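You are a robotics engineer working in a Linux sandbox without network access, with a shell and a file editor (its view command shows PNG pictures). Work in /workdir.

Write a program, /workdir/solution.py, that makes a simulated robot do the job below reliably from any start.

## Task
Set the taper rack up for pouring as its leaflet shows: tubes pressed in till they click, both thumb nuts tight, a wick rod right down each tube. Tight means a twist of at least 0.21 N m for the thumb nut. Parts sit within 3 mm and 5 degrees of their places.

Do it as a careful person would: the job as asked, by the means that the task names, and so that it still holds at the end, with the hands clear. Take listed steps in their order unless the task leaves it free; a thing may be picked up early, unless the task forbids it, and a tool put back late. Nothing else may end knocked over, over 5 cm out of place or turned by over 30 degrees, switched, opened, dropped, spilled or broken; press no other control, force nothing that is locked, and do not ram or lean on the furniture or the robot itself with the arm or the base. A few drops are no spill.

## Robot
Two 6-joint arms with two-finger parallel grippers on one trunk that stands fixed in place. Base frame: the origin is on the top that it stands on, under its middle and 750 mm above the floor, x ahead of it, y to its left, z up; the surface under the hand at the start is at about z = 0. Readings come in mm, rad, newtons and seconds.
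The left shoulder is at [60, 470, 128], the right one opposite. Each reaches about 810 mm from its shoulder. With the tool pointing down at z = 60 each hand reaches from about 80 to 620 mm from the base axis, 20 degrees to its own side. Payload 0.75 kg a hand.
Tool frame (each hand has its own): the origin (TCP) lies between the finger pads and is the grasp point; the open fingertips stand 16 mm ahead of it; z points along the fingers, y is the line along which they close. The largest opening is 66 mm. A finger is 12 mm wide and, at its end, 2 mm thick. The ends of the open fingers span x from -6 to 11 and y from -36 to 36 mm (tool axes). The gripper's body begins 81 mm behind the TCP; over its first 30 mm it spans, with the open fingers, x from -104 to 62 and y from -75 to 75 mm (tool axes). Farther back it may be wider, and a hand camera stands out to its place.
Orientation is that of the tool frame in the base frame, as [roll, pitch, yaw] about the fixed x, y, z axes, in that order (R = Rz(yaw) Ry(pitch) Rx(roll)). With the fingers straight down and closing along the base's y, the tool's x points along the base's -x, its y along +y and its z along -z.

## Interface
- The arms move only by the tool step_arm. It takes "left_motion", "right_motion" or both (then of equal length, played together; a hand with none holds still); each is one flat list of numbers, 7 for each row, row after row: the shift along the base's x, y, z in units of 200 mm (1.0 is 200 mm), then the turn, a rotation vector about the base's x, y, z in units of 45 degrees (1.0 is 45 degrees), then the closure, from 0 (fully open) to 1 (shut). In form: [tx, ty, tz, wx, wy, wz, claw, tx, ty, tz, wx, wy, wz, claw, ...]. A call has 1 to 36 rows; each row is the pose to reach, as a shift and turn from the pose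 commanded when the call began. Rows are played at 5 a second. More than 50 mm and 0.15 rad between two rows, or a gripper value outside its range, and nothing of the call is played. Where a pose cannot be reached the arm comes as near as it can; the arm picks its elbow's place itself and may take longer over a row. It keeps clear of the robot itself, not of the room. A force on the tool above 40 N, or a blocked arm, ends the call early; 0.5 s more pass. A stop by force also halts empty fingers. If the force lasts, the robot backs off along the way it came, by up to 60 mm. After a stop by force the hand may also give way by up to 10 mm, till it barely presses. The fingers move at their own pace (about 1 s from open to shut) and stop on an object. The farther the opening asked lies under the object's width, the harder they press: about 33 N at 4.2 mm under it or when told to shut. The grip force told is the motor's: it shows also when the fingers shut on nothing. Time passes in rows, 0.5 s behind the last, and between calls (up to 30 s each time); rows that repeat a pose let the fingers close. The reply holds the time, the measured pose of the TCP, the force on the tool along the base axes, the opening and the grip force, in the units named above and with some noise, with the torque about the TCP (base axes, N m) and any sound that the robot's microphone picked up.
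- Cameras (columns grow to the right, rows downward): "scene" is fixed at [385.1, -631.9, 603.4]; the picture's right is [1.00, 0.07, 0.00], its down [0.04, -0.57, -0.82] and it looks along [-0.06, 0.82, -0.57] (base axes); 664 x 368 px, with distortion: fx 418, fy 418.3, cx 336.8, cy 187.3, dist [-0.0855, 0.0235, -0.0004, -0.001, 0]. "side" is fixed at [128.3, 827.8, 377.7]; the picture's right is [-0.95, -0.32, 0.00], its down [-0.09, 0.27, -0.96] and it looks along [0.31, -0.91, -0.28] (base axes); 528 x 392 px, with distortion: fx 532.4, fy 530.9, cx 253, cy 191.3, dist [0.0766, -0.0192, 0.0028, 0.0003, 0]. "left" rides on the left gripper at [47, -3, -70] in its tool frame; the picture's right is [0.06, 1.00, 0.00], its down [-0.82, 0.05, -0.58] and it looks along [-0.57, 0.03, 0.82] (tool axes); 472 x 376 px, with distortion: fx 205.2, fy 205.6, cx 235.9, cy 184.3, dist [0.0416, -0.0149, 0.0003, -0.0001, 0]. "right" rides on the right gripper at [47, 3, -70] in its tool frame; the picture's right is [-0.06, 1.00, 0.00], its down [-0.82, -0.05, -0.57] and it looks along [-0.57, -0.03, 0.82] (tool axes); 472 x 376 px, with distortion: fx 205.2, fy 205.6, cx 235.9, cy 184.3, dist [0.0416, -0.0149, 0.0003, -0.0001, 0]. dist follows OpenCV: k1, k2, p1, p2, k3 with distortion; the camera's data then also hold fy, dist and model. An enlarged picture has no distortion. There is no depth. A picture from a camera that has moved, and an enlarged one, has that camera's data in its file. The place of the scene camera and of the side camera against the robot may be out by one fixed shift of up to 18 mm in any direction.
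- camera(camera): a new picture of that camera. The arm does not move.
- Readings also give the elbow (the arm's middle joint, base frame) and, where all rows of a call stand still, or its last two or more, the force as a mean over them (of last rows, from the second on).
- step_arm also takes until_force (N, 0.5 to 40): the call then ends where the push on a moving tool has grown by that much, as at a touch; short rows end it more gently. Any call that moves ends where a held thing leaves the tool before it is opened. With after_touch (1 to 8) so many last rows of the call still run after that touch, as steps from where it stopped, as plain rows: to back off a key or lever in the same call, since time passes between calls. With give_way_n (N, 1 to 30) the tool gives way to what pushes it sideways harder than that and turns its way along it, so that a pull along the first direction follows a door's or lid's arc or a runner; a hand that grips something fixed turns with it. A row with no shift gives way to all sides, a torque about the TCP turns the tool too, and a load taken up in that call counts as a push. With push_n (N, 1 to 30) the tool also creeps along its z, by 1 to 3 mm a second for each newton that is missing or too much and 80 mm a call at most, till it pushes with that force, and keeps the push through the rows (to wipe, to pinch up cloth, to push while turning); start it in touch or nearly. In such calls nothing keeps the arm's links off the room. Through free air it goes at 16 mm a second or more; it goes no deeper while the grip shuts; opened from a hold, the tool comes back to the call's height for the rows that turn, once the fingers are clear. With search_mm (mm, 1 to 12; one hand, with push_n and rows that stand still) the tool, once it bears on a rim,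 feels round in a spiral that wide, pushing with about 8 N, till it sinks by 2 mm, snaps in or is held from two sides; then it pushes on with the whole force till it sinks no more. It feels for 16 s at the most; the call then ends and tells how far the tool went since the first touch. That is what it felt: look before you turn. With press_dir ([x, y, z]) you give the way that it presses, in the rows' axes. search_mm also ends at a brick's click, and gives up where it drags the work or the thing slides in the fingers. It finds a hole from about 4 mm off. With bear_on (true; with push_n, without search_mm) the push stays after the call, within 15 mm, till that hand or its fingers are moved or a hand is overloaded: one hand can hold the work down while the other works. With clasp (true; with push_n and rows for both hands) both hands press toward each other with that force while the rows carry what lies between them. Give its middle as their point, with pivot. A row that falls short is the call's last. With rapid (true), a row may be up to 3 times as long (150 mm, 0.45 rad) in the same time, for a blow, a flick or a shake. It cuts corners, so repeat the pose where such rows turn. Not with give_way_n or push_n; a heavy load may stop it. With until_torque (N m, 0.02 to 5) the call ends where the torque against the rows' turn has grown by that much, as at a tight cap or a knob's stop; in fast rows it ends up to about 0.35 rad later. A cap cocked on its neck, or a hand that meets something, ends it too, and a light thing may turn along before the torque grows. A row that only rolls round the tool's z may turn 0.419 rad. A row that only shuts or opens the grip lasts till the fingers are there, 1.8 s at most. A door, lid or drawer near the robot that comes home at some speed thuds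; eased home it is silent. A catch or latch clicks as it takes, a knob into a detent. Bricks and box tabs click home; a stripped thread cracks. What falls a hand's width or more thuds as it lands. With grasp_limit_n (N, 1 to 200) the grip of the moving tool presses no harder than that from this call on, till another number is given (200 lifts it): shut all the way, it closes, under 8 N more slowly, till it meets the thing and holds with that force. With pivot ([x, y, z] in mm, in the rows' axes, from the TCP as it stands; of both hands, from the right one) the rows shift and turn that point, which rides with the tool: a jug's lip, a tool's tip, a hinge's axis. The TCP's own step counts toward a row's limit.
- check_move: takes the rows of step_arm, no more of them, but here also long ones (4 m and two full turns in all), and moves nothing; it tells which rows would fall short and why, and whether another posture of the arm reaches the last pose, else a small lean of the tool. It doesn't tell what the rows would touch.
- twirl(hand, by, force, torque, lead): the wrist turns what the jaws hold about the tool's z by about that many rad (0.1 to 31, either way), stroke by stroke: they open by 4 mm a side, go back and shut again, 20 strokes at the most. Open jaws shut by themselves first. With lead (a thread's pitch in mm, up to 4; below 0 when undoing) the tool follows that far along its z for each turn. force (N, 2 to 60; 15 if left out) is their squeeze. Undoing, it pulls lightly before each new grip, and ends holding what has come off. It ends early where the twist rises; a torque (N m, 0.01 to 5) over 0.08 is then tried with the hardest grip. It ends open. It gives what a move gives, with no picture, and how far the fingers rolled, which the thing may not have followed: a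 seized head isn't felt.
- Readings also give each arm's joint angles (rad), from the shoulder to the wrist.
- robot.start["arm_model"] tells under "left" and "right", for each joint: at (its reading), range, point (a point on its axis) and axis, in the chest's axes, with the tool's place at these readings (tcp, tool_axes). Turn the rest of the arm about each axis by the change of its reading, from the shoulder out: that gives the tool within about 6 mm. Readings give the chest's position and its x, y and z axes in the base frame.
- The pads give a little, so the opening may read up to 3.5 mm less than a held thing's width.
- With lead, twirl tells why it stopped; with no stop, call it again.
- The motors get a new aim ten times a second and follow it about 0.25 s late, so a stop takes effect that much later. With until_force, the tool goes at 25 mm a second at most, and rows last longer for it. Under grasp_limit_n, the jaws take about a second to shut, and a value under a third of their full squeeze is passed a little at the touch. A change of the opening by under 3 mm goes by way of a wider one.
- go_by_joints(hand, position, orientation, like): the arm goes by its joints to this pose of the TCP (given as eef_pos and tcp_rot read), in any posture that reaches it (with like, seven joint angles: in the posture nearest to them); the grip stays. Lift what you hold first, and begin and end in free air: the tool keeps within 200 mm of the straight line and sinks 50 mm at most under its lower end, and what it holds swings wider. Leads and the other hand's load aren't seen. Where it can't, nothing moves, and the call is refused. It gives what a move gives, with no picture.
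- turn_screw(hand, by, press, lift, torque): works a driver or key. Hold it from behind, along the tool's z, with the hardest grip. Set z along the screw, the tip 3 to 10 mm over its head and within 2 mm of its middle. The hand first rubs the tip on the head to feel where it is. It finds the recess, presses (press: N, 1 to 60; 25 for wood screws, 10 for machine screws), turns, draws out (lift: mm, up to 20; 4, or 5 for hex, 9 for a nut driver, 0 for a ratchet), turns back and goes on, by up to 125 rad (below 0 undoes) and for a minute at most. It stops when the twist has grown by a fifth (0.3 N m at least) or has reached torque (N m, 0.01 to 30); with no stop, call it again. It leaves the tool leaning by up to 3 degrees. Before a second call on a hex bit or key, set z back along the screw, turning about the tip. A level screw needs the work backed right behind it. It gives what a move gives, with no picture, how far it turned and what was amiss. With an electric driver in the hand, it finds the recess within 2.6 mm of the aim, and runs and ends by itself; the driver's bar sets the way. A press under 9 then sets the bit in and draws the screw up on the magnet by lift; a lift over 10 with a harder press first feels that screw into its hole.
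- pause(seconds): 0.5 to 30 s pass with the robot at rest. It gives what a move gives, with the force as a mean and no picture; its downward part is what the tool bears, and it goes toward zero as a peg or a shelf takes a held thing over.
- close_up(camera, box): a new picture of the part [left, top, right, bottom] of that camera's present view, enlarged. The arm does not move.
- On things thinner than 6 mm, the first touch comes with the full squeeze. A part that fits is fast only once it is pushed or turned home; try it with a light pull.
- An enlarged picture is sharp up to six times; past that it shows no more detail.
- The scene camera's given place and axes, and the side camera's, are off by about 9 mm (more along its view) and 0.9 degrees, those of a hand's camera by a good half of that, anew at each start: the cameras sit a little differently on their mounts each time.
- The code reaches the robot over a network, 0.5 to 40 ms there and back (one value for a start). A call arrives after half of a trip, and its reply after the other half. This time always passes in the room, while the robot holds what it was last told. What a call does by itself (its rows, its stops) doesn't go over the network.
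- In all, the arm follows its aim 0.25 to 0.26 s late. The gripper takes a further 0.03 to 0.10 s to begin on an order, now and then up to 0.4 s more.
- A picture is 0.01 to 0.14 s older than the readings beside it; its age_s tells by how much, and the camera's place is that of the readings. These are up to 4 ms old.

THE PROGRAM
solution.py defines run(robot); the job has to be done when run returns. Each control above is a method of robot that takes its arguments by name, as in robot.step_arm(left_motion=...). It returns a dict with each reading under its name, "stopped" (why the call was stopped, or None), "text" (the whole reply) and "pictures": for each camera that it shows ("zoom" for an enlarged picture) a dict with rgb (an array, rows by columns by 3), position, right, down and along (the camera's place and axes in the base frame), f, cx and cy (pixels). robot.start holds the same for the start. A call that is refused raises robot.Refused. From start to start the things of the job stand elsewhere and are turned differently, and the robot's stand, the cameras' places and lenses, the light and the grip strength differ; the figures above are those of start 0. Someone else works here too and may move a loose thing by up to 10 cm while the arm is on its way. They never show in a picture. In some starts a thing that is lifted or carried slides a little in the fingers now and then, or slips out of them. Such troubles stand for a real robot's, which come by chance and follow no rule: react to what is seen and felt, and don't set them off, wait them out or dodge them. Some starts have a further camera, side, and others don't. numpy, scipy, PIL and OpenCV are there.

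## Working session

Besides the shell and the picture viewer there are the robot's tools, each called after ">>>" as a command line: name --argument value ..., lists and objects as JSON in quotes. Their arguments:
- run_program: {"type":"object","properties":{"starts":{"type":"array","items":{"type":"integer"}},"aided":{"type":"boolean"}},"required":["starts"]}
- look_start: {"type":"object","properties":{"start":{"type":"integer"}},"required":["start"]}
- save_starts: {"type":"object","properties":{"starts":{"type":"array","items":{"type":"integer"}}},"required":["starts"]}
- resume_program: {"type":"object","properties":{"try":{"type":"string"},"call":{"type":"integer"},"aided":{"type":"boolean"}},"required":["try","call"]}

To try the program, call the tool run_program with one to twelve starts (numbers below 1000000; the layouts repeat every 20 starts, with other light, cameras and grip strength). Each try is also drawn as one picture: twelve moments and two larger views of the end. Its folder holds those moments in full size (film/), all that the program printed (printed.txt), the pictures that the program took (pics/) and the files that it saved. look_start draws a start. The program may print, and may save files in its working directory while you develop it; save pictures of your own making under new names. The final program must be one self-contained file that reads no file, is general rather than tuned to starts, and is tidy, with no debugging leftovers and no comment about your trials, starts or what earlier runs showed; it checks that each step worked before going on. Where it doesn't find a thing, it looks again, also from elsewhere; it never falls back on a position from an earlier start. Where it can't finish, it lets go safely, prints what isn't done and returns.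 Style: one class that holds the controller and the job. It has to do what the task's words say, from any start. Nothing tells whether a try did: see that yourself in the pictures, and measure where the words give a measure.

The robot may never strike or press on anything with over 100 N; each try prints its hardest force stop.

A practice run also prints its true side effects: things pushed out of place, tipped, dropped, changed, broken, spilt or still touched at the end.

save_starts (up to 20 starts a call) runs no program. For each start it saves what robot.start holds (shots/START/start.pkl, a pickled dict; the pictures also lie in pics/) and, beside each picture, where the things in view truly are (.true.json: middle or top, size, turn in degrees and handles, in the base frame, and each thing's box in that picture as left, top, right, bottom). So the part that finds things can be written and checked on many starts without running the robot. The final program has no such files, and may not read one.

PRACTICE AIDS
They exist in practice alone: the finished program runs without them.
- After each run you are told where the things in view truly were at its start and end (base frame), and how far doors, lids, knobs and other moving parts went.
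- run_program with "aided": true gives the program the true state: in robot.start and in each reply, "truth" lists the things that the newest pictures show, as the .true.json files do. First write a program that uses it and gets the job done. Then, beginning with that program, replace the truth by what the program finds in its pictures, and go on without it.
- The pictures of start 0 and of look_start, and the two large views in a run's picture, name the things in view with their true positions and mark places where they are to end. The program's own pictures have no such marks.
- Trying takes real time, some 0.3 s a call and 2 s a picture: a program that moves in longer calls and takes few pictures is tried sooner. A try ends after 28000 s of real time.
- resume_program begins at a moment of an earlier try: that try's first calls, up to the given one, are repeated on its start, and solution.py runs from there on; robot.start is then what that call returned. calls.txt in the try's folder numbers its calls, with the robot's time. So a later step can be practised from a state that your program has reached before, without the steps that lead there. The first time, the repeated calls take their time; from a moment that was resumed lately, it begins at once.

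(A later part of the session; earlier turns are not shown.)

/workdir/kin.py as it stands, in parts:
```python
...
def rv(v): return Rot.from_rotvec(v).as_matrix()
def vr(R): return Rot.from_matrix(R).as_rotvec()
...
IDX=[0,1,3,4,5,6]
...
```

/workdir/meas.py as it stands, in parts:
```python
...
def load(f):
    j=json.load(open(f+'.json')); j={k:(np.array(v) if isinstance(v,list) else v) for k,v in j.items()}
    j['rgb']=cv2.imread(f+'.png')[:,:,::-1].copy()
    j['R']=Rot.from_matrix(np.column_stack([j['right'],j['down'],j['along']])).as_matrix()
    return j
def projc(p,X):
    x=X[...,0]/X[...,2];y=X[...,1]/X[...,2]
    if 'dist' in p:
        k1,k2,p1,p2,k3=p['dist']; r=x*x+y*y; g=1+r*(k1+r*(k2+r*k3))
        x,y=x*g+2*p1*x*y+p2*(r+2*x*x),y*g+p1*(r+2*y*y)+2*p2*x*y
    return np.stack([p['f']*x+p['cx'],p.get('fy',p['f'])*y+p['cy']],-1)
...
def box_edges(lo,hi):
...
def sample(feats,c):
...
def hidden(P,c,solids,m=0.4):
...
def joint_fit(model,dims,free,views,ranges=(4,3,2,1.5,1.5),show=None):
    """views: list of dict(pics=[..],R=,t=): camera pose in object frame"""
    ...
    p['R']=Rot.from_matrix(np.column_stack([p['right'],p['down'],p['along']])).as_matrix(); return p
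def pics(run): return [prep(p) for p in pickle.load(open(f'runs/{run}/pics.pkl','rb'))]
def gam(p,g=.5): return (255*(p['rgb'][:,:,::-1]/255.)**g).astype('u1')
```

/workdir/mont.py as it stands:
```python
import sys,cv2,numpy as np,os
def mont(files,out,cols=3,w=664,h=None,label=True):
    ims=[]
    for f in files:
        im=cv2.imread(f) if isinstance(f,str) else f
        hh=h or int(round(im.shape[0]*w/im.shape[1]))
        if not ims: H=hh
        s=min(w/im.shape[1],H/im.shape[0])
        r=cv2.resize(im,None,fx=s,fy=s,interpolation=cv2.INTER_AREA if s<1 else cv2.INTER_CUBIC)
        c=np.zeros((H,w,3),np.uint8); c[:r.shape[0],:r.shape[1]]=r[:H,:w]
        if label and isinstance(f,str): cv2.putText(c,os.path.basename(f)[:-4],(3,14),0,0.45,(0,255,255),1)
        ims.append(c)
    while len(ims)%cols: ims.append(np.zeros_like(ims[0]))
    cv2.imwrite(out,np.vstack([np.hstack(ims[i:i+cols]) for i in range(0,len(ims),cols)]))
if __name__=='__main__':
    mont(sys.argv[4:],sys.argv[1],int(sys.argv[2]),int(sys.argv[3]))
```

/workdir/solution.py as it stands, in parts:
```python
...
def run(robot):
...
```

```bash
cd /workdir; cat > m2.py <<'E'
import meas,sys
from meas import *
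from mont import mont
fd,FV=pickle.load(open('fing.pkl','rb'))
def fmask(p,R,t,gap):
    m=np.zeros(p['rgb'].shape[:2],'u1');q={k:v for k,v in p.items() if k!='dist'}
    for s in(-1,1):
        g=gap/2
        V=np.array([[8.3,s*(g+1.6),16],[8.3,s*g,16],[-1.7,s*g,16],[-27,s*(g+7),-55],[18,s*(g+26),-35],[24,s*(g+40),-45],[10,s*(g+70),-70],[-27,s*(g+50),-80],[-27,s*(g+7),-80]])
        X=(V-t)@R;X[:,2]=np.maximum(X[:,2],5)
        cv2.fillConvexPoly(m,cv2.convexHull(np.round(projc(q,X)).astype('i4')),1)
    return cv2.dilate(m,np.ones((9,9)))>0
def coarse(model,p,R,t,span=24,turn=5):
    feats,sol=model;P,T,I=sample(feats,t);k=~hidden(P,t,sol);P,T=P[k],T[k]
    X=(P-t)@R;uv=projc(p,X);tg=projc(p,X+.1*T@R)-uv;tg/=np.linalg.norm(tg,axis=1)[:,None]+1e-9;nr=tg[:,::-1]*[1,-1]
    k=(X[:,2]>10)&(np.hypot(X[:,0],X[:,1])<1.6*X[:,2]);P,nr=P[k],nr[k]
    if len(P)>250:k=np.linspace(0,len(P)-1,250).astype(int);P,nr=P[k],nr[k]
    im=cv2.GaussianBlur(np.log(p['rgb'].astype('f4')+12),(0,0),.8)
    gx=cv2.Sobel(im,-1,1,0)/8;gy=cv2.Sobel(im,-1,0,1)/8
    ch=[]
    for a in np.arange(8)*np.pi/8:
        g=np.linalg.norm(gx*np.cos(a)+gy*np.sin(a),axis=2)-np.linalg.norm(-gx*np.sin(a)+gy*np.cos(a),axis=2);g=np.maximum(g,0);g=g/(g+.05)*~p['fm']
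        ch.append(cv2.GaussianBlur(g.astype('f4'),(0,0),1.))
    ch=np.array(ch);o=np.round(np.arctan2(nr[:,1],nr[:,0])/np.pi*8).astype(int)%8
    G=np.stack(np.meshgrid(np.arange(-span,span+1,2.),np.arange(-span,span+1,2.),[-10,-5,0,5,10]),-1).reshape(-1,3);best=(0,)
    H,W=ch.shape[1:]
    for y in np.arange(-turn,turn+.1,1.25):
        Z=rv([0,0,np.radians(y)]);U=np.round(projc(p,((P@Z.T-t)[None]+G[:,None])@R)).astype(int)
        ok=(U>=0).all(2)&(U<[W,H]).all(2)
        sc=(ch[o[None],U[...,1].clip(0,H-1),U[...,0].clip(0,W-1)]*ok).mean(1);i=sc.argmax()
        if sc[i]>best[0]:best=(sc[i],Z.T@R,Z.T@(t-G[i]))
    return best
def rack(d):
    f=box_edges([-135,-d['w']/2,0],[135,d['w']/2,d['h']]);s=[('box',[-135,-d['w']/2,0],[135,d['w']/2,d['h']])]
    for k in(-1.5,-.5,.5,1.5):f.append(('ring',[k*d['pitch'],0,d['h']-.5],d['rh'],24))
    for k in(-1,1):
        xy=np.array([k*d['px'],0])
        f+=[('side',xy,d['rp'],d['h']+3,d['zs']-2,14),('ring',[*xy,d['zs']-.3],d['rp']-.2,24),('side',xy,d['rs'],d['zs']+2,116,4),('ring',[*xy,d['zt']-.5],d['rs']-.3,16),('ring',[*xy,d['h']],d['rp'],16)]
        s+=[('cyl',xy,d['rp'],d['h'],d['zs']),('cyl',xy,d['rs'],d['zs'],d['zt'])]
    return f,s
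def trough(d):
    h=d['h'];a=d['a'];w=d['wall']
    f=box_edges([-130,-25,0],[130,25,h]);s=[('box',[-130,-25,0],[130,25,h])]
    f+=box_edges([-a,-25,h],[a,25,20])[1::2][:4]+box_edges([-a+w,-25+w,h],[a-w,25-w,20])[1::2][:4]
    for lo,hi in (([-a,-25,h],[a,-25+w,20]),([-a,25-w,h],[a,25,20]),([-a,-25+w,h],[-a+w,25-w,20]),([a-w,-25+w,h],[a,25-w,20])):s.append(('box',lo,hi))
    for k in(-1.5,-.5,.5,1.5):f.append(('ring',[k*d['pitch'],0,h],d['rh'],24))
    for k in(-1,1):f.append(('ring',[k*d['px'],0,h],d['rs'],24))
    return f,s
def tubes(d):
    f=box_edges([-50,-50,0],[50,50,22]);s=[('box',[-50,-50,0],[50,50,22])]
    for i in(-1,1):
        for j in(-1,1):
            xy=np.array([i,j])*d['g']
            f+=[('side',xy,d['r'],30,104,14),('ring',[*xy,d['zt']],d['ri'],24),('ring',[*xy,d['zt']-.5],d['r']-.2,24)]
            s+=[('cyl',xy,d['r'],22,d['zt'])]
    return f,s
def rods(d):
    f=box_edges([-50,-50,0],[50,50,40]);s=[('box',[-50,-50,0],[50,50,40])]
    for i in(-1,1):
        for j in(-1,1):
            xy=np.array([i,j])*d['g']
            f+=[('side',xy,d['r'],d['z0']+1,132,6),('ring',[*xy,133],d['r']-.5,16),('ring',[*xy,d['z0']],d['r']-.3,16)]
            s+=[('cyl',xy,d['r'],d['z0'],134)]
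    return f,s
M=dict(rack=(rack,dict(w=60,h=20,pitch=36,rh=7,px=115,rp=8,zs=100,rs=4,zt=118),'rack base',['h','pitch','rh','px','rp','zs','rs']),
trough=(trough,dict(h=5,a=73,wall=2.5,pitch=36,rh=12,px=115,rs=5),'pouring trough',['h','a','wall','pitch','rh','px','rs']),
tubes=(tubes,dict(g=28,r=11,ri=8.6,zt=107),'tube block',['g','r','ri','zt']),
rods=(rods,dict(g=28,r=6,z0=116),'rod block',['g','r','z0']))
if __name__=='__main__':
  tag=sys.argv[1];model,dims,name,free=M[tag];views=[]
  for run in('004_start0','004_start4'):
    P=pics(run);tr=[t for f in('scene','left','right','side') for t in json.load(open(f'shots/{run[9:]}/pics/000_{f}.true.json'))['things'] if t['name']==name][0]
    Ro=rv([0,0,np.radians(tr['yaw'])]);to=np.array(tr['centre'])*[1,1,0]
    for i,p in enumerate(P):
        if p['tag']!=tag:continue
        h=p['h'];Rx,tx,R0,t0=FV[run+h];p['fm']=fmask(p,Rx,tx,66)
        if 'dist' not in p:views[-1]['pics'].append(p);continue
        Rt=p['R']@R0.T;pt=p['position']-Rt@t0
        sc,R,t=coarse(model(dims),p,Ro.T@Rt@Rx,Ro.T@(pt+Rt@tx-to))
        v=dict(pics=[p],R=R,t=t,run=run,h=h,Rt=Rt,pt=pt,Ro=Ro,to=to,sc=sc);views.append(v)
  import io,contextlib
  for v in views:
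    with contextlib.redirect_stdout(io.StringIO()): joint_fit(model,dims,[],[v],ranges=(5,3,2))
  big=[v for v in views if len(v['pics'])>1]
  dims=joint_fit(model,dims,free,big,ranges=(3,2,1.5,1.5),show=f'pics/{tag}.png')
  out=[]
  for v in views:
    with contextlib.redirect_stdout(io.StringIO()): joint_fit(model,dims,[],[v],ranges=(2,1.5))
    Rx,tx,_,_=FV[v['run']+v['h']];R=v['Ro']@v['R']@Rx.T;t=v['Ro']@v['t']+v['to']-R@tx
    q=np.array(v['pics'][0]['r'][v['h']+'_joint angles'])[IDX]
    print(v['run'][4:],v['h'],'%.2f'%v['sc'],'q',q,'dp',t-v['pt'],'dr',np.degrees(vr(R@v['Rt'].T)),'tool',np.degrees(vr(v['Rt'].T@R)))
    out.append(dict(run=v['run'],h=v['h'],q=q,R=R,t=t,Rt=v['Rt'],pt=v['pt'],tag=tag,to=v['to']))
  pickle.dump(out,open(f'E_{tag}.pkl','wb'))
E
(python3 m2.py rack > o1.txt 2>&1 &  (python3 m2.py trough; python3 m2.py tubes; python3 m2.py rods) > o2.txt 2>&1; wait); cat o1.txt o2.txt
```

```text
med res 0.20468465013758094 {'h': 18.33, 'pitch': 36.0, 'rh': 7.0, 'px': 115.42, 'rp': 7.93, 'zs': 97.66, 'rs': 3.85}
start0 left 0.37 q [ 0.72  0.55  0.9   0.14  1.62 -0.83] dp [ 2.32  4.52 -2.1 ] dr [-0.1   0.74 -1.54] tool [ 0.98 -0.04  1.4 ]
start0 left 0.39 q [ 0.78  0.36  1.29  0.08  1.26 -0.28] dp [ 0.99  4.23 -1.3 ] dr [ 0.49  0.52 -1.42] tool [0.54 0.71 1.32]
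start0 left 0.46 q [ 0.92  0.27  1.45 -0.14  1.12  0.43] dp [ 1.23  3.99 -1.66] dr [ 0.87  0.4  -1.37] tool [-0.08  0.78  1.47]
start0 left 0.60 q [ 1.04  0.38  1.22 -0.31  1.38  1.07] dp [ 2.19  4.38 -1.17] dr [ 0.86  0.54 -1.37] tool [-0.33  0.53  1.59]
start0 left 0.38 q [ 0.63  0.69  0.63  0.28  1.81 -1.39] dp [ 2.99  3.05 -0.08] dr [ 0.2   0.63 -1.66] tool [ 1.06 -0.09  1.43]
start0 left 0.48 q [ 0.8   0.    1.93  0.08  0.6  -0.13] dp [ 0.52  4.28 -2.48] dr [ 0.92  0.15 -1.25] tool [0.33 0.81 1.29]
start0 left 0.44 q [ 0.82  0.3   1.32  0.02  1.25 -0.06] dp [ 1.88  3.86 -0.19] dr [ 0.68  0.61 -1.42] tool [0.39 0.93 1.36]
start0 left 0.40 q [ 0.83  0.31  1.32 -0.01  1.26  0.06] dp [ 2.33  4.42 -0.58] dr [ 0.48  0.81 -1.47] tool [0.59 0.92 1.36]
start0 left 0.43 q [ 0.82  0.31  1.32  0.02  1.25 -0.06] dp [ 1.6   3.94 -0.59] dr [ 0.71  0.64 -1.42] tool [0.4  0.96 1.36]
start0 left 0.45 q [ 0.81  0.31  1.32  0.05  1.26 -0.17] dp [ 1.6   3.91 -0.31] dr [ 0.71  0.58 -1.44] tool [0.45 0.92 1.36]
start0 left 0.43 q [ 0.81  0.31  1.32  0.02  1.26 -0.06] dp [ 1.65  4.33 -0.76] dr [ 0.57  0.63 -1.45] tool [0.48 0.86 1.36]
start0 left 0.36 q [ 0.78  0.31  1.32  0.03  1.26 -0.1 ] dp [ 1.84  3.98 -0.63] dr [ 0.49  0.67 -1.44] tool [0.55 0.81 1.33]
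start0 left 0.45 q [ 0.82  0.31  1.32  0.02  1.26 -0.07] dp [ 2.    3.82 -0.44] dr [ 0.66  0.65 -1.42] tool [0.44 0.93 1.34]
start0 left 0.51 q [ 0.85  0.31  1.32  0.01  1.26 -0.02] dp [ 1.62  3.94 -0.38] dr [ 0.67  0.59 -1.45] tool [0.39 0.91 1.39]
start0 left 0.43 q [ 0.82  0.31  1.32  0.02  1.26 -0.06] dp [ 1.68  3.89 -0.66] dr [ 0.64  0.64 -1.42] tool [0.44 0.91 1.35]
start0 left 0.44 q [ 0.82  0.31  1.25  0.02  1.32 -0.06] dp [ 1.86  3.66 -0.43] dr [ 0.68  0.6  -1.42] tool [0.38 0.92 1.36]
start0 left 0.42 q [ 0.82  0.31  1.31  0.02  1.26 -0.06] dp [ 1.8   4.04 -0.49] dr [ 0.67  0.61 -1.42] tool [0.41 0.91 1.36]
start0 right 0.45 q [ 0.93  0.33  1.35  0.1   0.96 -0.16] dp [ 0.76 -1.67  0.01] dr [-1.15 -0.17  1.61] tool [-0.17  0.95 -1.73]
start0 right 0.35 q [ 0.81  0.86  0.31  0.26  1.74 -0.68] dp [-0.36 -2.55 -1.55] dr [-0.81 -0.49  1.56] tool [-0.06  0.86 -1.61]
start4 left 0.39 q [ 0.75  0.39  1.12  0.14  1.53 -0.81] dp [ 3.14 19.02 -8.22] dr [ 2.47 -0.87 -0.6 ] tool [-0.77  2.49  0.66]
start4 left 0.37 q [ 0.82  0.25  1.44  0.07  1.21 -0.24] dp [ 5.55 12.15 -5.8 ] dr [ 2.13  0.05 -2.22] tool [-0.45  1.91  2.37]
start4 left 0.42 q [ 0.96  0.18  1.58 -0.16  1.08  0.49] dp [ 7.91  8.99 -2.49] dr [ 4.07 -0.52 -1.21] tool [-3.17  1.59  2.39]
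start4 left 0.52 q [ 1.1   0.28  1.36 -0.33  1.35  1.14] dp [ 8.86  7.63 -0.4 ] dr [ 4.28 -1.92 -0.12] tool [-3.99 -1.9   1.58]
start4 left 0.40 q [ 0.65  0.5   0.95  0.27  1.67 -1.4 ] dp [ 0.95 10.85 -6.22] dr [ 2.68 -0.59 -0.47] tool [0.9  2.63 0.16]
start4 left 0.41 q [ 0.85 -0.1   2.04  0.03  0.58 -0.04] dp [ 5.2  12.73 -6.1 ] dr [-0.28  1.34 -5.07] tool [3.94 0.68 3.42]
start4 left 0.37 q [ 0.86  0.2   1.47  0.01  1.21 -0.02] dp [ 6.6   8.56 -4.37] dr [ 4.59 -0.21 -1.03] tool [-2.75  3.38  1.77]
start4 left 0.39 q [ 0.87  0.2   1.46 -0.02  1.22  0.1 ] dp [ 7.72 10.43 -3.62] dr [ 3.53  0.11 -1.29] tool [-2.04  2.56  1.84]
start4 left 0.39 q [ 0.86  0.21  1.46  0.01  1.21 -0.01] dp [ 6.59  8.39 -4.21] dr [ 4.75 -0.28 -0.98] tool [-2.9   3.46  1.78]
start4 left 0.39 q [ 0.85  0.21  1.46  0.04  1.21 -0.13] dp [ 7.53 15.09 -0.29] dr [-0.1   0.79 -2.23] tool [1.27 0.38 1.97]
start4 left 0.37 q [ 0.85  0.21  1.46  0.02  1.21 -0.02] dp [ 6.6   8.56 -4.7 ] dr [ 4.62 -0.2  -1.06] tool [-2.76  3.42  1.79]
start4 left 0.35 q [ 0.82  0.2   1.46  0.02  1.21 -0.06] dp [ 6.18  8.51 -5.23] dr [ 4.55 -0.02 -1.06] tool [-2.58  3.48  1.75]
start4 left 0.37 q [ 0.86  0.21  1.46  0.02  1.21 -0.02] dp [ 6.38  8.34 -4.38] dr [ 4.69 -0.26 -1.02] tool [-2.84  3.44  1.77]
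start4 left 0.42 q [0.9  0.21 1.46 0.   1.21 0.02] dp [ 8.66 16.36  1.3 ] dr [-0.26  0.89 -2.38] tool [1.43 0.4  2.08]
start4 left 0.37 q [ 0.86  0.21  1.46  0.01  1.22 -0.01] dp [ 6.4  8.3 -4.5] dr [ 4.66 -0.25 -1.02] tool [-2.83  3.42  1.77]
start4 left 0.38 q [ 0.86  0.21  1.41  0.01  1.28 -0.02] dp [10.95 15.2  -3.54] dr [ 0.86  1.18 -1.66] tool [0.75 1.44 1.51]
start4 left 0.38 q [ 0.86  0.21  1.45  0.01  1.22 -0.02] dp [ 8.09 13.18 -2.37] dr [ 1.67  0.63 -1.7 ] tool [-0.13  1.69  1.78]
start4 right 0.47 q [ 1.    0.29  1.4   0.05  0.93 -0.07] dp [ 0.85 -1.63 -1.13] dr [-1.51  0.17 -0.08] tool [ 0.56  1.4  -0.2 ]
start4 right 0.41 q [ 0.87  0.69  0.62  0.24  1.58 -0.67] dp [ 0.55 -1.77 -1.56] dr [-1.97 -0.13 -0.36] tool [0.26 1.96 0.35]
med res 0.30728905132437745 {'h': 7.94, 'a': 74.15, 'wall': 2.39, 'pitch': 37.1, 'rh': 12.03, 'px': 115.14, 'rs': 4.85}
start0 left 0.57 q [ 1.27 -0.19  2.01  0.02  1.32 -0.66] dp [4.26 7.13 1.78] dr [ 0.56  0.43 -1.37] tool [0.61 0.39 1.36]
start0 left 0.51 q [ 1.32 -0.34  2.24 -0.05  1.07  0.29] dp [2.47 5.05 0.74] dr [ 0.18  0.16 -1.45] tool [0.32 0.25 1.42]
start0 left 0.60 q [ 1.46 -0.2   2.12 -0.2   1.22  1.52] dp [4.67 9.02 0.31] dr [-0.27  0.21 -1.65] tool [0.58 0.2  1.57]
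start0 left 0.55 q [ 1.44 -0.06  1.9  -0.14  1.44  2.33] dp [2.48 2.34 1.81] dr [ 0.88 -0.16 -1.36] tool [-0.16 -0.78  1.42]
start4 left 0.53 q [ 1.2   0.03  1.76  0.02  1.35 -0.72] dp [13.71  6.05  3.03] dr [ 6.26 -1.01 -1.2 ] tool [1.18 6.25 1.07]
start4 left 0.62 q [ 1.23 -0.12  2.02 -0.03  1.06  0.2 ] dp [11.72 11.38 -3.42] dr [ 3.75 -2.2  -1.32] tool [-3.49  2.14  1.97]
start4 left 0.53 q [ 1.36 -0.    1.9  -0.2   1.22  1.42] dp [-14.68  -4.67   3.81] dr [ 3.87  1.11 -1.53] tool [-3.51  1.1   2.24]
start4 left 0.48 q [ 1.36  0.14  1.66 -0.16  1.48  2.25] dp [-22.73   9.17   7.4 ] dr [-2.75 -1.9   0.42] tool [ 3.07  0.86 -1.07]
med res 0.2589001953493014 {'g': 28.15, 'r': 10.93, 'ri': 8.54, 'zt': 107.28}
start0 left 0.63 q [0.37 0.17 1.44 0.   1.53 0.02] dp [0.39 1.88 0.84] dr [ 0.07  0.68 -0.73] tool [0.17 0.66 0.73]
start0 left 0.59 q [ 0.64 -0.01  1.74 -0.34  1.29  1.22] dp [ 1.18  2.24 -0.59] dr [ 0.76  0.74 -0.57] tool [-0.77  0.25  0.89]
start0 left 0.56 q [ 0.1  -0.11  1.93  0.41  1.09 -1.09] dp [-0.67  1.02 -0.84] dr [ 0.1   0.22 -0.78] tool [0.46 0.2  0.64]
start4 left 0.56 q [0.47 0.08 1.55 0.01 1.51 0.13] dp [2.91 6.76 0.36] dr [ 4.85  0.93 -0.5 ] tool [-4.25  2.52  0.48]
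start4 left 0.43 q [ 0.78 -0.05  1.79 -0.35  1.33  1.36] dp [9.8  6.12 7.11] dr [ 4.74  1.65 -0.4 ] tool [-4.5  -0.9   2.08]
start4 left 0.53 q [ 0.21 -0.23  2.05  0.39  1.05 -0.99] dp [-1.95  2.83 -7.02] dr [ 3.94  2.15 -2.27] tool [0.89 4.51 2.04]
med res 0.21591610192085137 {'g': 28.05, 'r': 5.89, 'z0': 115.28}
start0 right 0.59 q [0.64 0.31 1.17 0.02 1.68 0.12] dp [1.99 1.56 1.72] dr [-1.83  0.68  1.67] tool [ 1.28  1.53 -1.62]
start0 right 0.58 q [ 0.47  0.03  1.7   0.27  1.2  -0.82] dp [-0.07 -1.04  0.2 ] dr [-1.22 -0.07  1.94] tool [-0.18  1.19 -1.96]
start0 right 0.36 q [ 0.97 -0.09  1.97 -0.6   0.96  1.24] dp [ 2.79 -6.11  0.34] dr [-0.79 -0.12  4.81] tool [-2.13 -0.05 -4.38]
start4 right 0.62 q [0.7  0.47 0.93 0.01 1.76 0.18] dp [1.35 0.96 1.12] dr [-2.38 -0.08 -0.27] tool [2.09 1.11 0.33]
start4 right 0.63 q [ 0.56  0.13  1.58  0.25  1.2  -0.72] dp [ 0.93 -1.83 -1.13] dr [-1.61  0.56  0.57] tool [-0.16  1.72 -0.5 ]
start4 right 0.43 q [ 1.02  0.04  1.82 -0.61  1.01  1.28] dp [ 5.54 -3.87  0.35] dr [-1.    0.03  3.29] tool [-1.08  0.08 -3.26]
```

```bash
cd /workdir; cat > geo.py <<'E'
"""Sets up the taper rack: tubes, pouring trough, thumb nuts and wick rods, by hand camera and touch."""
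import cv2
import numpy as np
from scipy.spatial.transform import Rotation

UP = np.array([0.0, 0.0, 1.0])
DEG = np.pi / 180


# Rigid poses are 4 x 4 matrices in mm; a twist is a rotation vector followed by a shift.

def turn(vector):
    return Rotation.from_rotvec(vector).as_matrix()


def turn_of(matrix):
    return Rotation.from_matrix(matrix).as_rotvec()


def pose(place=(0, 0, 0), axes=np.eye(3)):
    out = np.eye(4)
    out[:3, :3], out[:3, 3] = axes, place
    return out


def flat(x, y, yaw=0.0, z=0.0):
    return pose((x, y, z), turn(UP * yaw))


def inv(a):
    return pose(-a[:3, :3].T @ a[:3, 3], a[:3, :3].T)


def carry(a, points):
    return np.asarray(points, float) @ a[:3, :3].T + a[:3, 3]


def twisted(twist):
    return pose(twist[3:], turn(twist[:3]))


def twist_of(a):
    return np.r_[turn_of(a[:3, :3]), a[:3, 3]]


def adjoint(a):
    out = np.kron(np.eye(2), a[:3, :3])
    out[3:, :3] = np.cross(a[:3, 3], a[:3, :3].T).T
    return out


def spread(angles, shifts):
    """Covariance of a twist from standard deviations in degrees and mm."""
    return np.diag(np.r_[np.ones(3) * angles * DEG, np.ones(3) * shifts] ** 2)


def unit(v):
    return v / (np.linalg.norm(v, axis=-1, keepdims=True) + 1e-12)


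def wrap(angle, period=2 * np.pi):
    return (angle + period / 2) % period - period / 2


def heading(v):
    return np.arctan2(v[1], v[0])


def tool_axes(azimuth, tilt=0.0):
    """Fingers down, leaning by tilt toward the azimuth, closing along a level line."""
    return turn(UP * azimuth) @ turn([0, -tilt, 0]) @ np.diag([-1.0, 1.0, -1.0])
E
cat > vis.py <<'E'


# A shape is a list of edges that show in pictures and a list of solids that hide edges.

def line(a, b, step=6.0):
    a, b = np.array(a, float), np.array(b, float)
    count = max(2, int(np.linalg.norm(b - a) / step))
    return 'fixed', a + np.outer((np.arange(count) + 0.5) / count, b - a), np.tile(unit(b - a), (count, 1))


def ring(x, y, z, radius, count=24):
    angle = np.arange(count) * 2 * np.pi / count
    cos, sin = np.cos(angle), np.sin(angle)
    return 'fixed', np.c_[x + radius * cos, y + radius * sin, z + 0 * cos], np.c_[-sin, cos, 0 * cos]


def flanks(x, y, low, high, radius, step=5.0):
    count = max(2, int((high - low) / step))
    return 'flanks', np.array([x, y]), radius, low + (high - low) * (np.arange(count) + 0.5) / count


def frame(half_x, half_y, z, step=6.0):
    corners = [(half_x, half_y, z), (-half_x, half_y, z), (-half_x, -half_y, z), (half_x, -half_y, z)]
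    return [line(corners[i - 1], corners[i], step) for i in range(4)]


def slab(half_x, half_y, low, high, step=6.0):
    uprights = [line((i * half_x, j * half_y, low), (i * half_x, j * half_y, high), step)
                for i in (-1, 1) for j in (-1, 1)]
    return frame(half_x, half_y, low, step) + frame(half_x, half_y, high, step) + uprights


def box(low, high):
    return 'box', np.array(low, float), np.array(high, float)


def drum(x, y, low, high, radius):
    return 'drum', np.array([x, y, low], float), np.array([radius, radius, high], float)


def edge_points(edges, eye):
    """Points and tangents of the edges as they lie for a camera at eye, and the edge of each."""
    points, tangents = [], []
    for edge in edges:
        if edge[0] == 'fixed':
            points.append(edge[1])
            tangents.append(edge[2])
            continue
        _, middle, radius, heights = edge
        toward = eye[:2] - middle
        half = np.arccos(min(1.0, radius / (np.linalg.norm(toward) + 1e-9)))
        angle = np.repeat(heading(toward) + np.array([half, -half]), len(heights))
        points.append(np.c_[middle + radius * np.c_[np.cos(angle), np.sin(angle)], np.tile(heights, 2)])
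        tangents.append(np.outer(np.repeat([1, -1], len(heights)), UP))
    return np.vstack(points), np.vstack(tangents), np.repeat(np.arange(len(points)), [len(p) for p in points])


def hidden(points, eye, solids, grow=-0.4):
    """Which points lie behind one of the solids, seen from eye."""
    ray, out = eye - points, np.zeros(len(points), bool)
    with np.errstate(all='ignore'):
        for kind, low, high in solids:
            one, two = (low - grow - points) / ray, (high + grow - points) / ray
            enter, leave = np.minimum(one, two), np.maximum(one, two)
            if kind == 'drum':
                off, run = points[:, :2] - low[:2], ray[:, :2]
                a, b = (run * run).sum(1), (off * run).sum(1)
                root = np.sqrt(b * b - a * ((off * off).sum(1) - (high[0] + grow) ** 2))
                enter[:, :2], leave[:, :2] = ((-b - root) / a)[:, None], ((root - b) / a)[:, None]
            enter, leave = enter.max(1), leave.min(1)
            out |= (enter < leave) & (leave > 0) & (enter < 1)
    return out


# A shot is one picture with its lens data and the mask of the fingers.

def pixels(shot, points):
    depth = np.maximum(points[..., 2], 1.0)
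    x, y = points[..., 0] / depth, points[..., 1] / depth
    if 'dist' in shot:
        k1, k2, p1, p2 = (float(k) for k in shot['dist'][:4])
        square = np.minimum(x * x + y * y, 2.5)
        gain = 1 + square * (k1 + square * k2)
        x, y = (x * gain + 2 * p1 * x * y + p2 * (square + 2 * x * x),
                y * gain + 2 * p2 * x * y + p1 * (square + 2 * y * y))
    return np.stack([shot['f'] * x + shot['cx'], shot.get('fy', shot['f']) * y + shot['cy']], -1)


def rays(shot, spots):
    lens = np.array([[shot['f'], 0, shot['cx']], [0, shot.get('fy', shot['f']), shot['cy']], [0, 0, 1]])
    ideal = cv2.undistortPoints(np.array(spots, float).reshape(-1, 1, 2), lens, shot.get('dist'))[:, 0]
    return np.c_[ideal, np.ones(len(ideal))]


def in_view(shot, points, margin=4):
    spots = pixels(shot, points)
    height, width = shot['mask'].shape
    inside = (points[:, 2] > 10) & (spots > margin).all(1) & (spots < (width - 1 - margin, height - 1 - margin)).all(1)
    inside[inside] = ~shot['mask'][spots[inside, 1].astype(int), spots[inside, 0].astype(int)]
    return inside


def normals_of(shot, points, tangents):
    return unit(pixels(shot, points + 0.1 * tangents) - pixels(shot, points))[:, ::-1] * (1, -1)


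def visible_edges(shape, seen, blockers=()):
    """Edge points, tangents and edge numbers of a shape at pose seen (camera axes) that nothing hides."""
    eye = inv(seen)[:3, 3]
    points, tangents, number = edge_points(shape[0], eye)
    keep = ~hidden(points, eye, shape[1])
    for solids, where, grow in blockers:
        keep &= ~hidden(carry(inv(where) @ seen, points), inv(where)[:3, 3], solids, grow)
    return points[keep], tangents[keep], number[keep]


def nearest_edges(shot, spots, normals, reach):
    """Offset along each normal to the likeliest picture edge, and that edge's contrast."""
    steps = np.arange(-np.ceil(reach) - 1, np.ceil(reach) + 1.1, 0.5)
    along = normals[:, ::-1] * (1, -1)
    profile = 0
    for side in (-1.2, 0, 1.2):
        at = ((spots + side * along)[:, None] + steps[None, :, None] * normals[:, None]).astype(np.float32)
        profile = profile + cv2.remap(shot['image'], at, None, cv2.INTER_CUBIC, borderMode=cv2.BORDER_REPLICATE) / 3
    slope = np.linalg.norm(profile[:, 2:] - profile[:, :-2], axis=2)
    contrast = slope[:, 1:-1] / (profile[:, 2:-2].mean(2) + 40)
    steps = steps[2:-2]
    peak = (slope[:, 1:-1] >= slope[:, 2:]) & (slope[:, 1:-1] > slope[:, :-2])
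    best = (peak * contrast / (contrast + 0.1) * np.exp(-(steps / reach) ** 2)).argmax(1)
    row = np.arange(len(spots))
    a, b, c = (slope[row, best + k] for k in range(3))
    offset = steps[best] + np.clip(0.25 * (a - c) / np.minimum(a - 2 * b + c, -1e-6), -0.5, 0.5)
    return offset, (contrast * peak)[row, best]


def edge_field(shot, blur):
    """Strength of picture edges in eight directions, blurred, with a border of zeros."""
    if 'field' not in shot:
        image = cv2.GaussianBlur(np.log(shot['image'] + 20), (0, 0), 0.7)
        dx, dy = cv2.Sobel(image, -1, 1, 0) / 8, cv2.Sobel(image, -1, 0, 1) / 8
        xx, xy, yy = (dx * dx).sum(2), (dx * dy).sum(2), (dy * dy).sum(2)
        across = [np.sqrt(np.abs(xx * np.cos(a) ** 2 + xy * np.sin(2 * a) + yy * np.sin(a) ** 2), dtype=np.float32)
                  for a in np.arange(8) * np.pi / 8]
        layers = np.maximum(np.stack([across[k] - across[k - 4] for k in range(8)], -1), 0)
        shot['field'] = {0: layers / (layers + 0.04) * ~shot['mask'][..., None]}
    if blur not in shot['field']:
        soft = cv2.GaussianBlur(shot['field'][0], (0, 0), blur) * np.sqrt(blur)
        shot['field'][blur] = np.pad(soft, ((1, 1), (1, 1), (0, 0)))
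    return shot['field'][blur]


def search(shape, seen, cov, shot, blockers, rng, count=1500):
    """Annealed particle search round the expected pose; returns a few good, distinct poses."""
    points, tangents, _ = visible_edges(shape, seen, blockers)
    keep = carry(seen, points)[:, 2] > 20
    keep[keep] = (np.abs(pixels(shot, carry(seen, points[keep])) - (shot['cx'], shot['cy'])) < 320).all(1)
    if keep.sum() < 10:
        return [seen]
    keep = rng.permutation(np.nonzero(keep)[0])[:160]
    points, tangents = points[keep], tangents[keep]
    normals = normals_of(shot, carry(seen, points), tangents @ seen[:3, :3].T)
    layer = np.round(heading(normals.T) * 8 / np.pi).astype(int) % 8
    root, last = np.linalg.cholesky(cov), np.array(shot['mask'].shape[::-1]) + 1

    def merit(draws, blur):
        twists = draws @ root.T
        axes = (seen[:3, :3] @ turn(twists[:, :3])).astype(np.float32)
        moved = points.astype(np.float32) @ axes.transpose(0, 2, 1)
        moved += carry(seen, twists[:, 3:]).astype(np.float32)[:, None]
        at = np.clip((pixels(shot, moved) + 1.5).astype(int), 0, last)
        return edge_field(shot, blur)[at[..., 1], at[..., 0], layer].mean(1) - 0.002 * (draws ** 2).sum(1)

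    draws = rng.normal(size=(3 * count, 6))
    for blur in (5, 5, 3, 3, 2, 2, 1, 1):
        elite = draws[np.argsort(-merit(draws, blur))[:count // 15]]
        one, two, three = (elite[rng.integers(len(elite), size=count)] for _ in range(3))
        draws = np.vstack([elite, one + rng.uniform(0, 0.6, (count, 1)) * (two - three)
                           + rng.normal(size=(count, 6)) * 0.01 * blur])
    found = []
    for draw in draws[np.argsort(-merit(draws, 1))[:count // 10]]:
        there = seen @ twisted(root @ draw)
        spots = pixels(shot, carry(there, points))
        if len(found) < 4 and all(np.linalg.norm(spots - other, axis=1).mean() > 2 for _, other in found):
            found.append((there, spots))
    return [there for there, _ in found]


def refine(shape, seen, prior, cov, shots, blockers=(), reaches=(4, 2.5, 1.5, 1.5)):
    """Fits a shape's edges to the shots. Returns its pose, the share of edges found and their information."""
    stiffness, share, information = np.linalg.inv(cov), 0.0, np.zeros((6, 6))
    for reach in reaches:
        points, tangents, _ = visible_edges(shape, seen, blockers)
        matches, total = [], 0
        for shot in shots:
            keep = np.nonzero(in_view(shot, carry(seen, points)))[0]
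            if len(keep) == 0:
                continue
            there, slack = carry(seen, points[keep]), np.sqrt(shot['zoom'])
            spots, normals = pixels(shot, there), normals_of(shot, there, tangents[keep] @ seen[:3, :3].T)
            offset, contrast = nearest_edges(shot, spots, normals, reach * slack)
            good = contrast > 0.02
            total += len(keep)
            matches.append((shot, points[keep][good], (spots + offset[:, None] * normals)[good],
                            normals[good] / slack, contrast[good] / (contrast[good] + 0.04)))
        if sum(len(match[1]) for match in matches) < 12:
            return seen, 0.0, np.zeros((6, 6))
        for _ in range(3):
            rows, misses = [], []
            for shot, own, goal, normals, _ in matches:
                there = carry(seen, own)
                spots = pixels(shot, there)
                slope = np.stack([((pixels(shot, there + 0.01 * axis) - spots) * normals).sum(1) * 100
                                  for axis in seen[:3, :3].T], 1)
                rows.append(np.c_[np.cross(own, slope), slope])
                misses.append(((goal - spots) * normals).sum(1))
            rows, misses = np.vstack(rows), np.concatenate(misses)
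            weight = np.concatenate([match[4] for match in matches]) / (1 + (misses / (0.45 * reach)) ** 2) ** 2
            information = (rows.T * weight) @ rows
            pull = (rows.T * weight) @ misses - stiffness @ twist_of(inv(prior) @ seen)
            seen = seen @ twisted(np.linalg.solve(information + stiffness, pull))
        share = np.exp(-(misses / 0.8) ** 2).sum() / total
    return seen, share, information
E
cat > dev.py <<'E'
import json,pickle,sys,time,glob,os
exec(open('/workdir/geo.py').read());exec(open('/workdir/vis.py').read())
from mont import mont
np.set_printoptions(precision=2,suppress=True,linewidth=200)
def fmask(p,X,gap):
    m=np.zeros(p['rgb'].shape[:2],'u1');q={k:v for k,v in p.items() if k!='dist'}
    for s in(-1,1):
        g=gap/2
        V=np.array([[8.3,s*(g+1.6),16],[8.3,s*g,16],[-1.7,s*g,16],[-27,s*(g+7),-55],[18,s*(g+26),-35],[24,s*(g+40),-45],[10,s*(g+70),-70],[-27,s*(g+50),-80],[-27,s*(g+7),-80]])
        Y=carry(inv(X),V);Y[:,2]=np.maximum(Y[:,2],5)
        cv2.fillConvexPoly(m,cv2.convexHull(np.round(pixels(q,Y)).astype('i4')),1)
    return cv2.dilate(m,np.ones((7,7)))>0
def mkshot(p,X,gap):
    p=dict(p);p['image']=p['rgb'].astype('f4');p['zoom']=p['f']/205.2;p['mask']=fmask(p,X,gap)
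    p['cam']=pose(p['position'],Rotation.from_matrix(np.column_stack([p['right'],p['down'],p['along']])).as_matrix());return p
def draw(p,items,s=2,g=.6):
    im=cv2.resize((255*(p['rgb'][:,:,::-1]/255.)**g).astype('u1'),None,fx=s,fy=s,interpolation=cv2.INTER_CUBIC)
    for (shape,seen,*bl),col in zip(items,[(0,255,0),(255,0,255),(255,255,0)]*9):
        X=carry(seen,visible_edges(shape,seen,*bl)[0]);X=X[in_view(p,X)]
        for u in pixels(p,X):cv2.circle(im,(int(round((u[0]+.5)*s-.5)),int(round((u[1]+.5)*s-.5))),1,col,-1)
    return im
def truth(s,name):
    d={tuple(t['centre']):t for f in glob.glob(f'/workdir/shots/{s%20}/pics/*.true.json') for t in json.load(open(f))['things'] if t['name']==name}
    return list(d.values())
E
cat > m3.py <<'E'
from dev import *
fd,FV=pickle.load(open('fing.pkl','rb'))
def rack(d):
    e=slab(135,30,0,d['h']);s=[box([-135,-30,0],[135,30,d['h']])]
    e+=[ring(k*d['pitch'],0,d['h']-.5,d['rh']) for k in(-1.5,-.5,.5,1.5)]
    for x in(-d['px'],d['px']):
        e+=[flanks(x,0,d['h']+3,d['zs']-2,d['rp'],(d['zs']-5-d['h'])/14.5),ring(x,0,d['zs']-.3,d['rp']-.2),flanks(x,0,101,116,d['rs'],3),ring(x,0,d['zt']-.5,d['rs']-.3,16),ring(x,0,d['h'],d['rp'],16)]
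        s+=[drum(x,0,d['h'],d['zs'],d['rp']),drum(x,0,d['zs'],d['zt'],d['rs'])]
    return e,s
def trough(d):
    h=d['h'];a=d['a'];w=d['wall']
    e=frame(130,25,0)+[line((i*130,-25,h),(i*130,25,h)) for i in(-1,1)]+[line((i*130,j*25,h),(i*80,j*25,h)) for i in(-1,1) for j in(-1,1)]
    fr=lambda x,y,z:[line((i*x,-20,z),(i*x,20,z)) for i in(-1,1)]+[line((-68,j*y,z),(68,j*y,z)) for j in(-1,1)]
    e+=fr(a,25,20)+fr(a-w,25-w,20)+fr(a,25,h)[:2]+fr(a-w,25-w,h)
    s=[box([-130,-25,0],[130,25,h])]+[box(lo,hi) for lo,hi in (([-a,-25,0],[a,-25+w,20]),([-a,25-w,0],[a,25,20]),([-a,-25,0],[-a+w,25,20]),([a-w,-25,0],[a,25,20]))]
    e+=[ring(k*d['pitch'],0,h,d['rh']) for k in(-1.5,-.5,.5,1.5)]+[ring(k*d['px'],0,h,d['rs']) for k in(-1,1)]
    return e,s
def tubes(d):
    e=slab(50,50,0,22);s=[box([-50,-50,0],[50,50,22])]
    for i in(-d['g'],d['g']):
        for j in(-d['g'],d['g']):
            e+=[flanks(i,j,30,104,d['r']),ring(i,j,d['zt'],d['ri']),ring(i,j,d['zt']-.5,d['r']-.2)];s+=[drum(i,j,22,d['zt'],d['r'])]
    return e,s
def rods(d):
    e=slab(50,50,0,40);s=[box([-50,-50,0],[50,50,40])]
    for i in(-d['g'],d['g']):
        for j in(-d['g'],d['g']):
            e+=[flanks(i,j,118,132,d['r'],3),ring(i,j,133,d['r']-.5,16),ring(i,j,d['z0'],d['r']-.3,16)];s+=[drum(i,j,d['z0'],134,d['r'])]
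    return e,s
M=dict(rack=(rack,dict(h=18,pitch=36,rh=7,px=115,rp=8,zs=98,rs=4,zt=118),'rack base'),
trough=(trough,dict(h=5,a=73,wall=2.5,pitch=36,rh=12,px=115,rs=5),'pouring trough'),
tubes=(tubes,dict(g=28,r=11,ri=8.5,zt=107),'tube block'),
rods=(rods,dict(g=28,r=6,z0=116),'rod block'))
from scipy.optimize import least_squares
def dimfit(model,dims,views,reaches=(2.5,2,1.5,1.5)):
    free=list(dims)
    for reach in reaches:
        obs=[]
        for v in views:
            sh=model(dims);eye=inv(v['seen'])[:3,3];P,T,_=edge_points(sh[0],eye);vis=~hidden(P,eye,sh[1]);X=carry(v['seen'],P)
            for p in v['shots']:
                k=np.nonzero(vis&in_view(p,X))[0]
                if len(k)==0:continue
                uv=pixels(p,X[k]);nr=normals_of(p,X[k],T[k]@v['seen'][:3,:3].T);d,g=nearest_edges(p,uv,nr,reach*p['zoom']**.5);m=g>.03
                obs.append((v,p,k[m],(uv+d[:,None]*nr)[m],nr[m]))
        def unpack(x):
            d={k:dims[k]+x[i] for i,k in enumerate(free)}
            return d,[v['seen']@twisted(y*[.01,.01,.01,1,1,1]) for v,y in zip(views,x[len(free):].reshape(-1,6))]
        def res(x):
            d,ps=unpack(x);sh=model(d);out=[]
            for v,S in zip(views,ps):
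                X=carry(S,edge_points(sh[0],inv(S)[:3,3])[0])
                out+=[((pixels(p,X[k])-uv)*nr).sum(1) for vv,p,k,uv,nr in obs if vv is v]
            return np.concatenate(out+[x*.02])
        s=least_squares(res,np.zeros(len(free)+6*len(views)),loss='cauchy',f_scale=reach/4,max_nfev=8)
        dims,ps=unpack(s.x)
        for v,S in zip(views,ps):v['seen']=S
        print('med',np.median(np.abs(s.fun)).round(3),{k:round(float(x),2) for k,x in dims.items()})
    return dims
if __name__=='__main__':
  tag=sys.argv[1];model,dims,name=M[tag];views=[];rng=np.random.default_rng(0)
  for run in('004_start0','004_start4'):
    P=pickle.load(open(f'runs/{run}/pics.pkl','rb'));tr=truth(int(run[9:]),name)[0]
    W=flat(*tr['centre'][:2],tr['yaw']*DEG)
    for p in P:
        if p['tag']!=tag:continue
        h=p['h'];Rx,tx,R0,t0=FV[run+h];X=pose(tx,Rx);p=mkshot(p,X,66)
        if 'dist' not in p:views[-1]['shots'].append(p);continue
        views.append(dict(shots=[p],run=run,h=h,X=X,read=p['cam']@inv(pose(t0,R0)),W=W))
  sh=model(dims);t0=time.time()
  for v in views:
    prior=inv(v['read']@v['X'])@v['W'];A=adjoint(inv(v['W'])@v['read']);cov=A@spread(3,5)@A.T+spread([.01,.01,2],[3,3,.1])
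    c=[refine(sh,s,prior,cov,v['shots'][:1]) for s in search(sh,prior,cov,v['shots'][0],(),rng)]
    v['c']=[round(float(x[1]),2) for x in c];v['seen']=refine(sh,max(c,key=lambda x:x[1])[0],prior,cov,v['shots'])[0]
  print('t/view',(time.time()-t0)/len(views))
  dims=dimfit(model,dims,[v for v in views if len(v['shots'])>1]);sh=model(dims);out=[]
  for v in views:
    v['seen'],sc,_=refine(sh,v['seen'],v['seen'],spread(5,20),v['shots'])
    T=v['W']@inv(v['seen'])@inv(v['X']);q=np.array(v['shots'][0]['r'][v['h']+'_joint angles'])[[0,1,3,4,5,6]]
    print(v['run'][4:],v['h'],v['c'],'%.2f'%sc,'q',q,'dp',(T-v['read'])[:3,3],'dr',turn_of(T[:3,:3]@v['read'][:3,:3].T)/DEG)
    out.append(dict(run=v['run'],h=v['h'],q=q,T=T,read=v['read'],tag=tag,W=v['W'],sc=sc))
  pickle.dump(out,open(f'E_{tag}.pkl','wb'))
  mont([draw(v['shots'][-1],[(sh,v['seen'])]) for v in views if len(v['shots'])>1][-6:],f'pics/{tag}.png',3,660)
E
export OMP_NUM_THREADS=1 OPENBLAS_NUM_THREADS=1; (python3 m3.py rack > o1.txt 2>&1 &  (python3 m3.py trough; python3 m3.py tubes; python3 m3.py rods) > o2.txt 2>&1; wait); cat o1.txt o2.txt
```

```text
t/view 0.6368362589886314
Traceback (most recent call last):
  File "/workdir/m3.py", line 76, in <module>
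    dims=dimfit(model,dims,[v for v in views if len(v['shots'])>1]);sh=model(dims);out=[]
  File "/workdir/m3.py", line 55, in dimfit
    s=least_squares(res,np.zeros(len(free)+6*len(views)),loss='cauchy',f_scale=reach/4,max_nfev=8)
  File "/workdir/m3.py", line 53, in res
    out+=[((pixels(p,X[k])-uv)*nr).sum(1) for vv,p,k,uv,nr in obs if vv is v]
                     ~^^^
IndexError: index 512 is out of bounds for axis 0 with size 512
t/view 0.6494608521461487
med 0.365 {'h': 6.72, 'a': 73.57, 'wall': 2.42, 'pitch': 36.48, 'rh': 11.95, 'px': 115.07, 'rs': 4.87}
med 0.332 {'h': 7.32, 'a': 73.59, 'wall': 2.43, 'pitch': 36.73, 'rh': 11.89, 'px': 115.1, 'rs': 4.86}
med 0.33 {'h': 7.58, 'a': 73.51, 'wall': 2.45, 'pitch': 36.91, 'rh': 11.84, 'px': 115.13, 'rs': 4.85}
med 0.321 {'h': 7.67, 'a': 73.48, 'wall': 2.46, 'pitch': 37.01, 'rh': 11.8, 'px': 115.15, 'rs': 4.84}
start0 left [0.7] 0.70 q [ 1.27 -0.19  2.01  0.02  1.32 -0.66] dp [5.54 6.46 2.07] dr [ 0.9   0.92 -1.36]
start0 left [0.5] 0.63 q [ 1.32 -0.34  2.24 -0.05  1.07  0.29] dp [ 2.79  4.1  -0.11] dr [ 0.99  0.07 -1.24]
start0 left [0.56] 0.69 q [ 1.46 -0.2   2.12 -0.2   1.22  1.52] dp [ 4.97  8.19 -0.1 ] dr [-0.05  0.35 -1.61]
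start0 left [0.73] 0.76 q [ 1.44 -0.06  1.9  -0.14  1.44  2.33] dp [2.7  2.65 0.79] dr [ 0.97 -0.18 -1.31]
start4 left [0.7] 0.72 q [ 1.2   0.03  1.76  0.02  1.35 -0.72] dp [10.21  7.38  2.06] dr [ 5.59 -2.18 -0.94]
start4 left [0.59] 0.73 q [ 1.23 -0.12  2.02 -0.03  1.06  0.2 ] dp [ 8.46  9.84 -3.2 ] dr [ 4.26 -3.01 -0.96]
start4 left [0.44] 0.48 q [ 1.36 -0.    1.9  -0.2   1.22  1.42] dp [-3.72  1.14  8.09] dr [ 1.79  5.83 -3.69]
start4 left [0.7] 0.70 q [ 1.36  0.14  1.66 -0.16  1.48  2.25] dp [10.57  9.58  5.7 ] dr [ 2.61 -3.36 -0.43]
t/view 0.4907908837000529
med 0.243 {'g': 28.14, 'r': 10.93, 'ri': 8.53, 'zt': 107.24}
med 0.233 {'g': 28.13, 'r': 10.93, 'ri': 8.53, 'zt': 107.26}
med 0.212 {'g': 28.12, 'r': 10.96, 'ri': 8.52, 'zt': 107.31}
med 0.203 {'g': 28.12, 'r': 10.96, 'ri': 8.52, 'zt': 107.31}
start0 left [0.77] 0.80 q [0.37 0.17 1.44 0.   1.53 0.02] dp [0.34 1.87 0.79] dr [ 0.08  0.63 -0.73]
start0 left [0.78] 0.83 q [ 0.64 -0.01  1.74 -0.34  1.29  1.22] dp [ 1.23  2.29 -0.55] dr [ 0.74  0.75 -0.56]
start0 left [0.83] 0.85 q [ 0.1  -0.11  1.93  0.41  1.09 -1.09] dp [-0.6   0.93 -0.82] dr [ 0.13  0.23 -0.78]
start4 left [0.78] 0.83 q [0.47 0.08 1.55 0.01 1.51 0.13] dp [2.87 6.84 0.37] dr [ 4.83  0.89 -0.53]
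start4 left [0.81] 0.84 q [ 0.78 -0.05  1.79 -0.35  1.33  1.36] dp [7.68 6.97 2.84] dr [ 4.77 -0.82 -0.12]
start4 left [0.81] 0.82 q [ 0.21 -0.23  2.05  0.39  1.05 -0.99] dp [-1.88  2.76 -6.93] dr [ 3.96  2.18 -2.28]
t/view 0.5650420983632406
med 0.326 {'g': 28.01, 'r': 5.9, 'z0': 115.43}
med 0.294 {'g': 28.04, 'r': 5.89, 'z0': 115.3}
med 0.276 {'g': 28.04, 'r': 5.89, 'z0': 115.3}
med 0.279 {'g': 28.04, 'r': 5.88, 'z0': 115.27}
start0 right [0.8] 0.81 q [0.64 0.31 1.17 0.02 1.68 0.12] dp [2.15 1.67 1.24] dr [-1.87  0.71  1.68]
start0 right [0.61] 0.81 q [ 0.47  0.03  1.7   0.27  1.2  -0.82] dp [-0.09 -1.43  0.05] dr [-1.1  -0.13  2.08]
start0 right [0.58] 0.56 q [ 0.97 -0.09  1.97 -0.6   0.96  1.24] dp [ 1.38 -1.71  0.38] dr [-2.37 -0.63  2.99]
start4 right [0.78] 0.79 q [0.7  0.47 0.93 0.01 1.76 0.18] dp [1.98 1.07 1.2 ] dr [-2.4   0.1  -0.19]
start4 right [0.77] 0.76 q [ 0.56  0.13  1.58  0.25  1.2  -0.72] dp [ 1.36 -1.18 -0.8 ] dr [-1.87  0.72  0.61]
start4 right [0.55] 0.60 q [ 1.02  0.04  1.82 -0.61  1.01  1.28] dp [ 4.13 -4.21 -0.56] dr [-0.66 -1.5   3.27]
```

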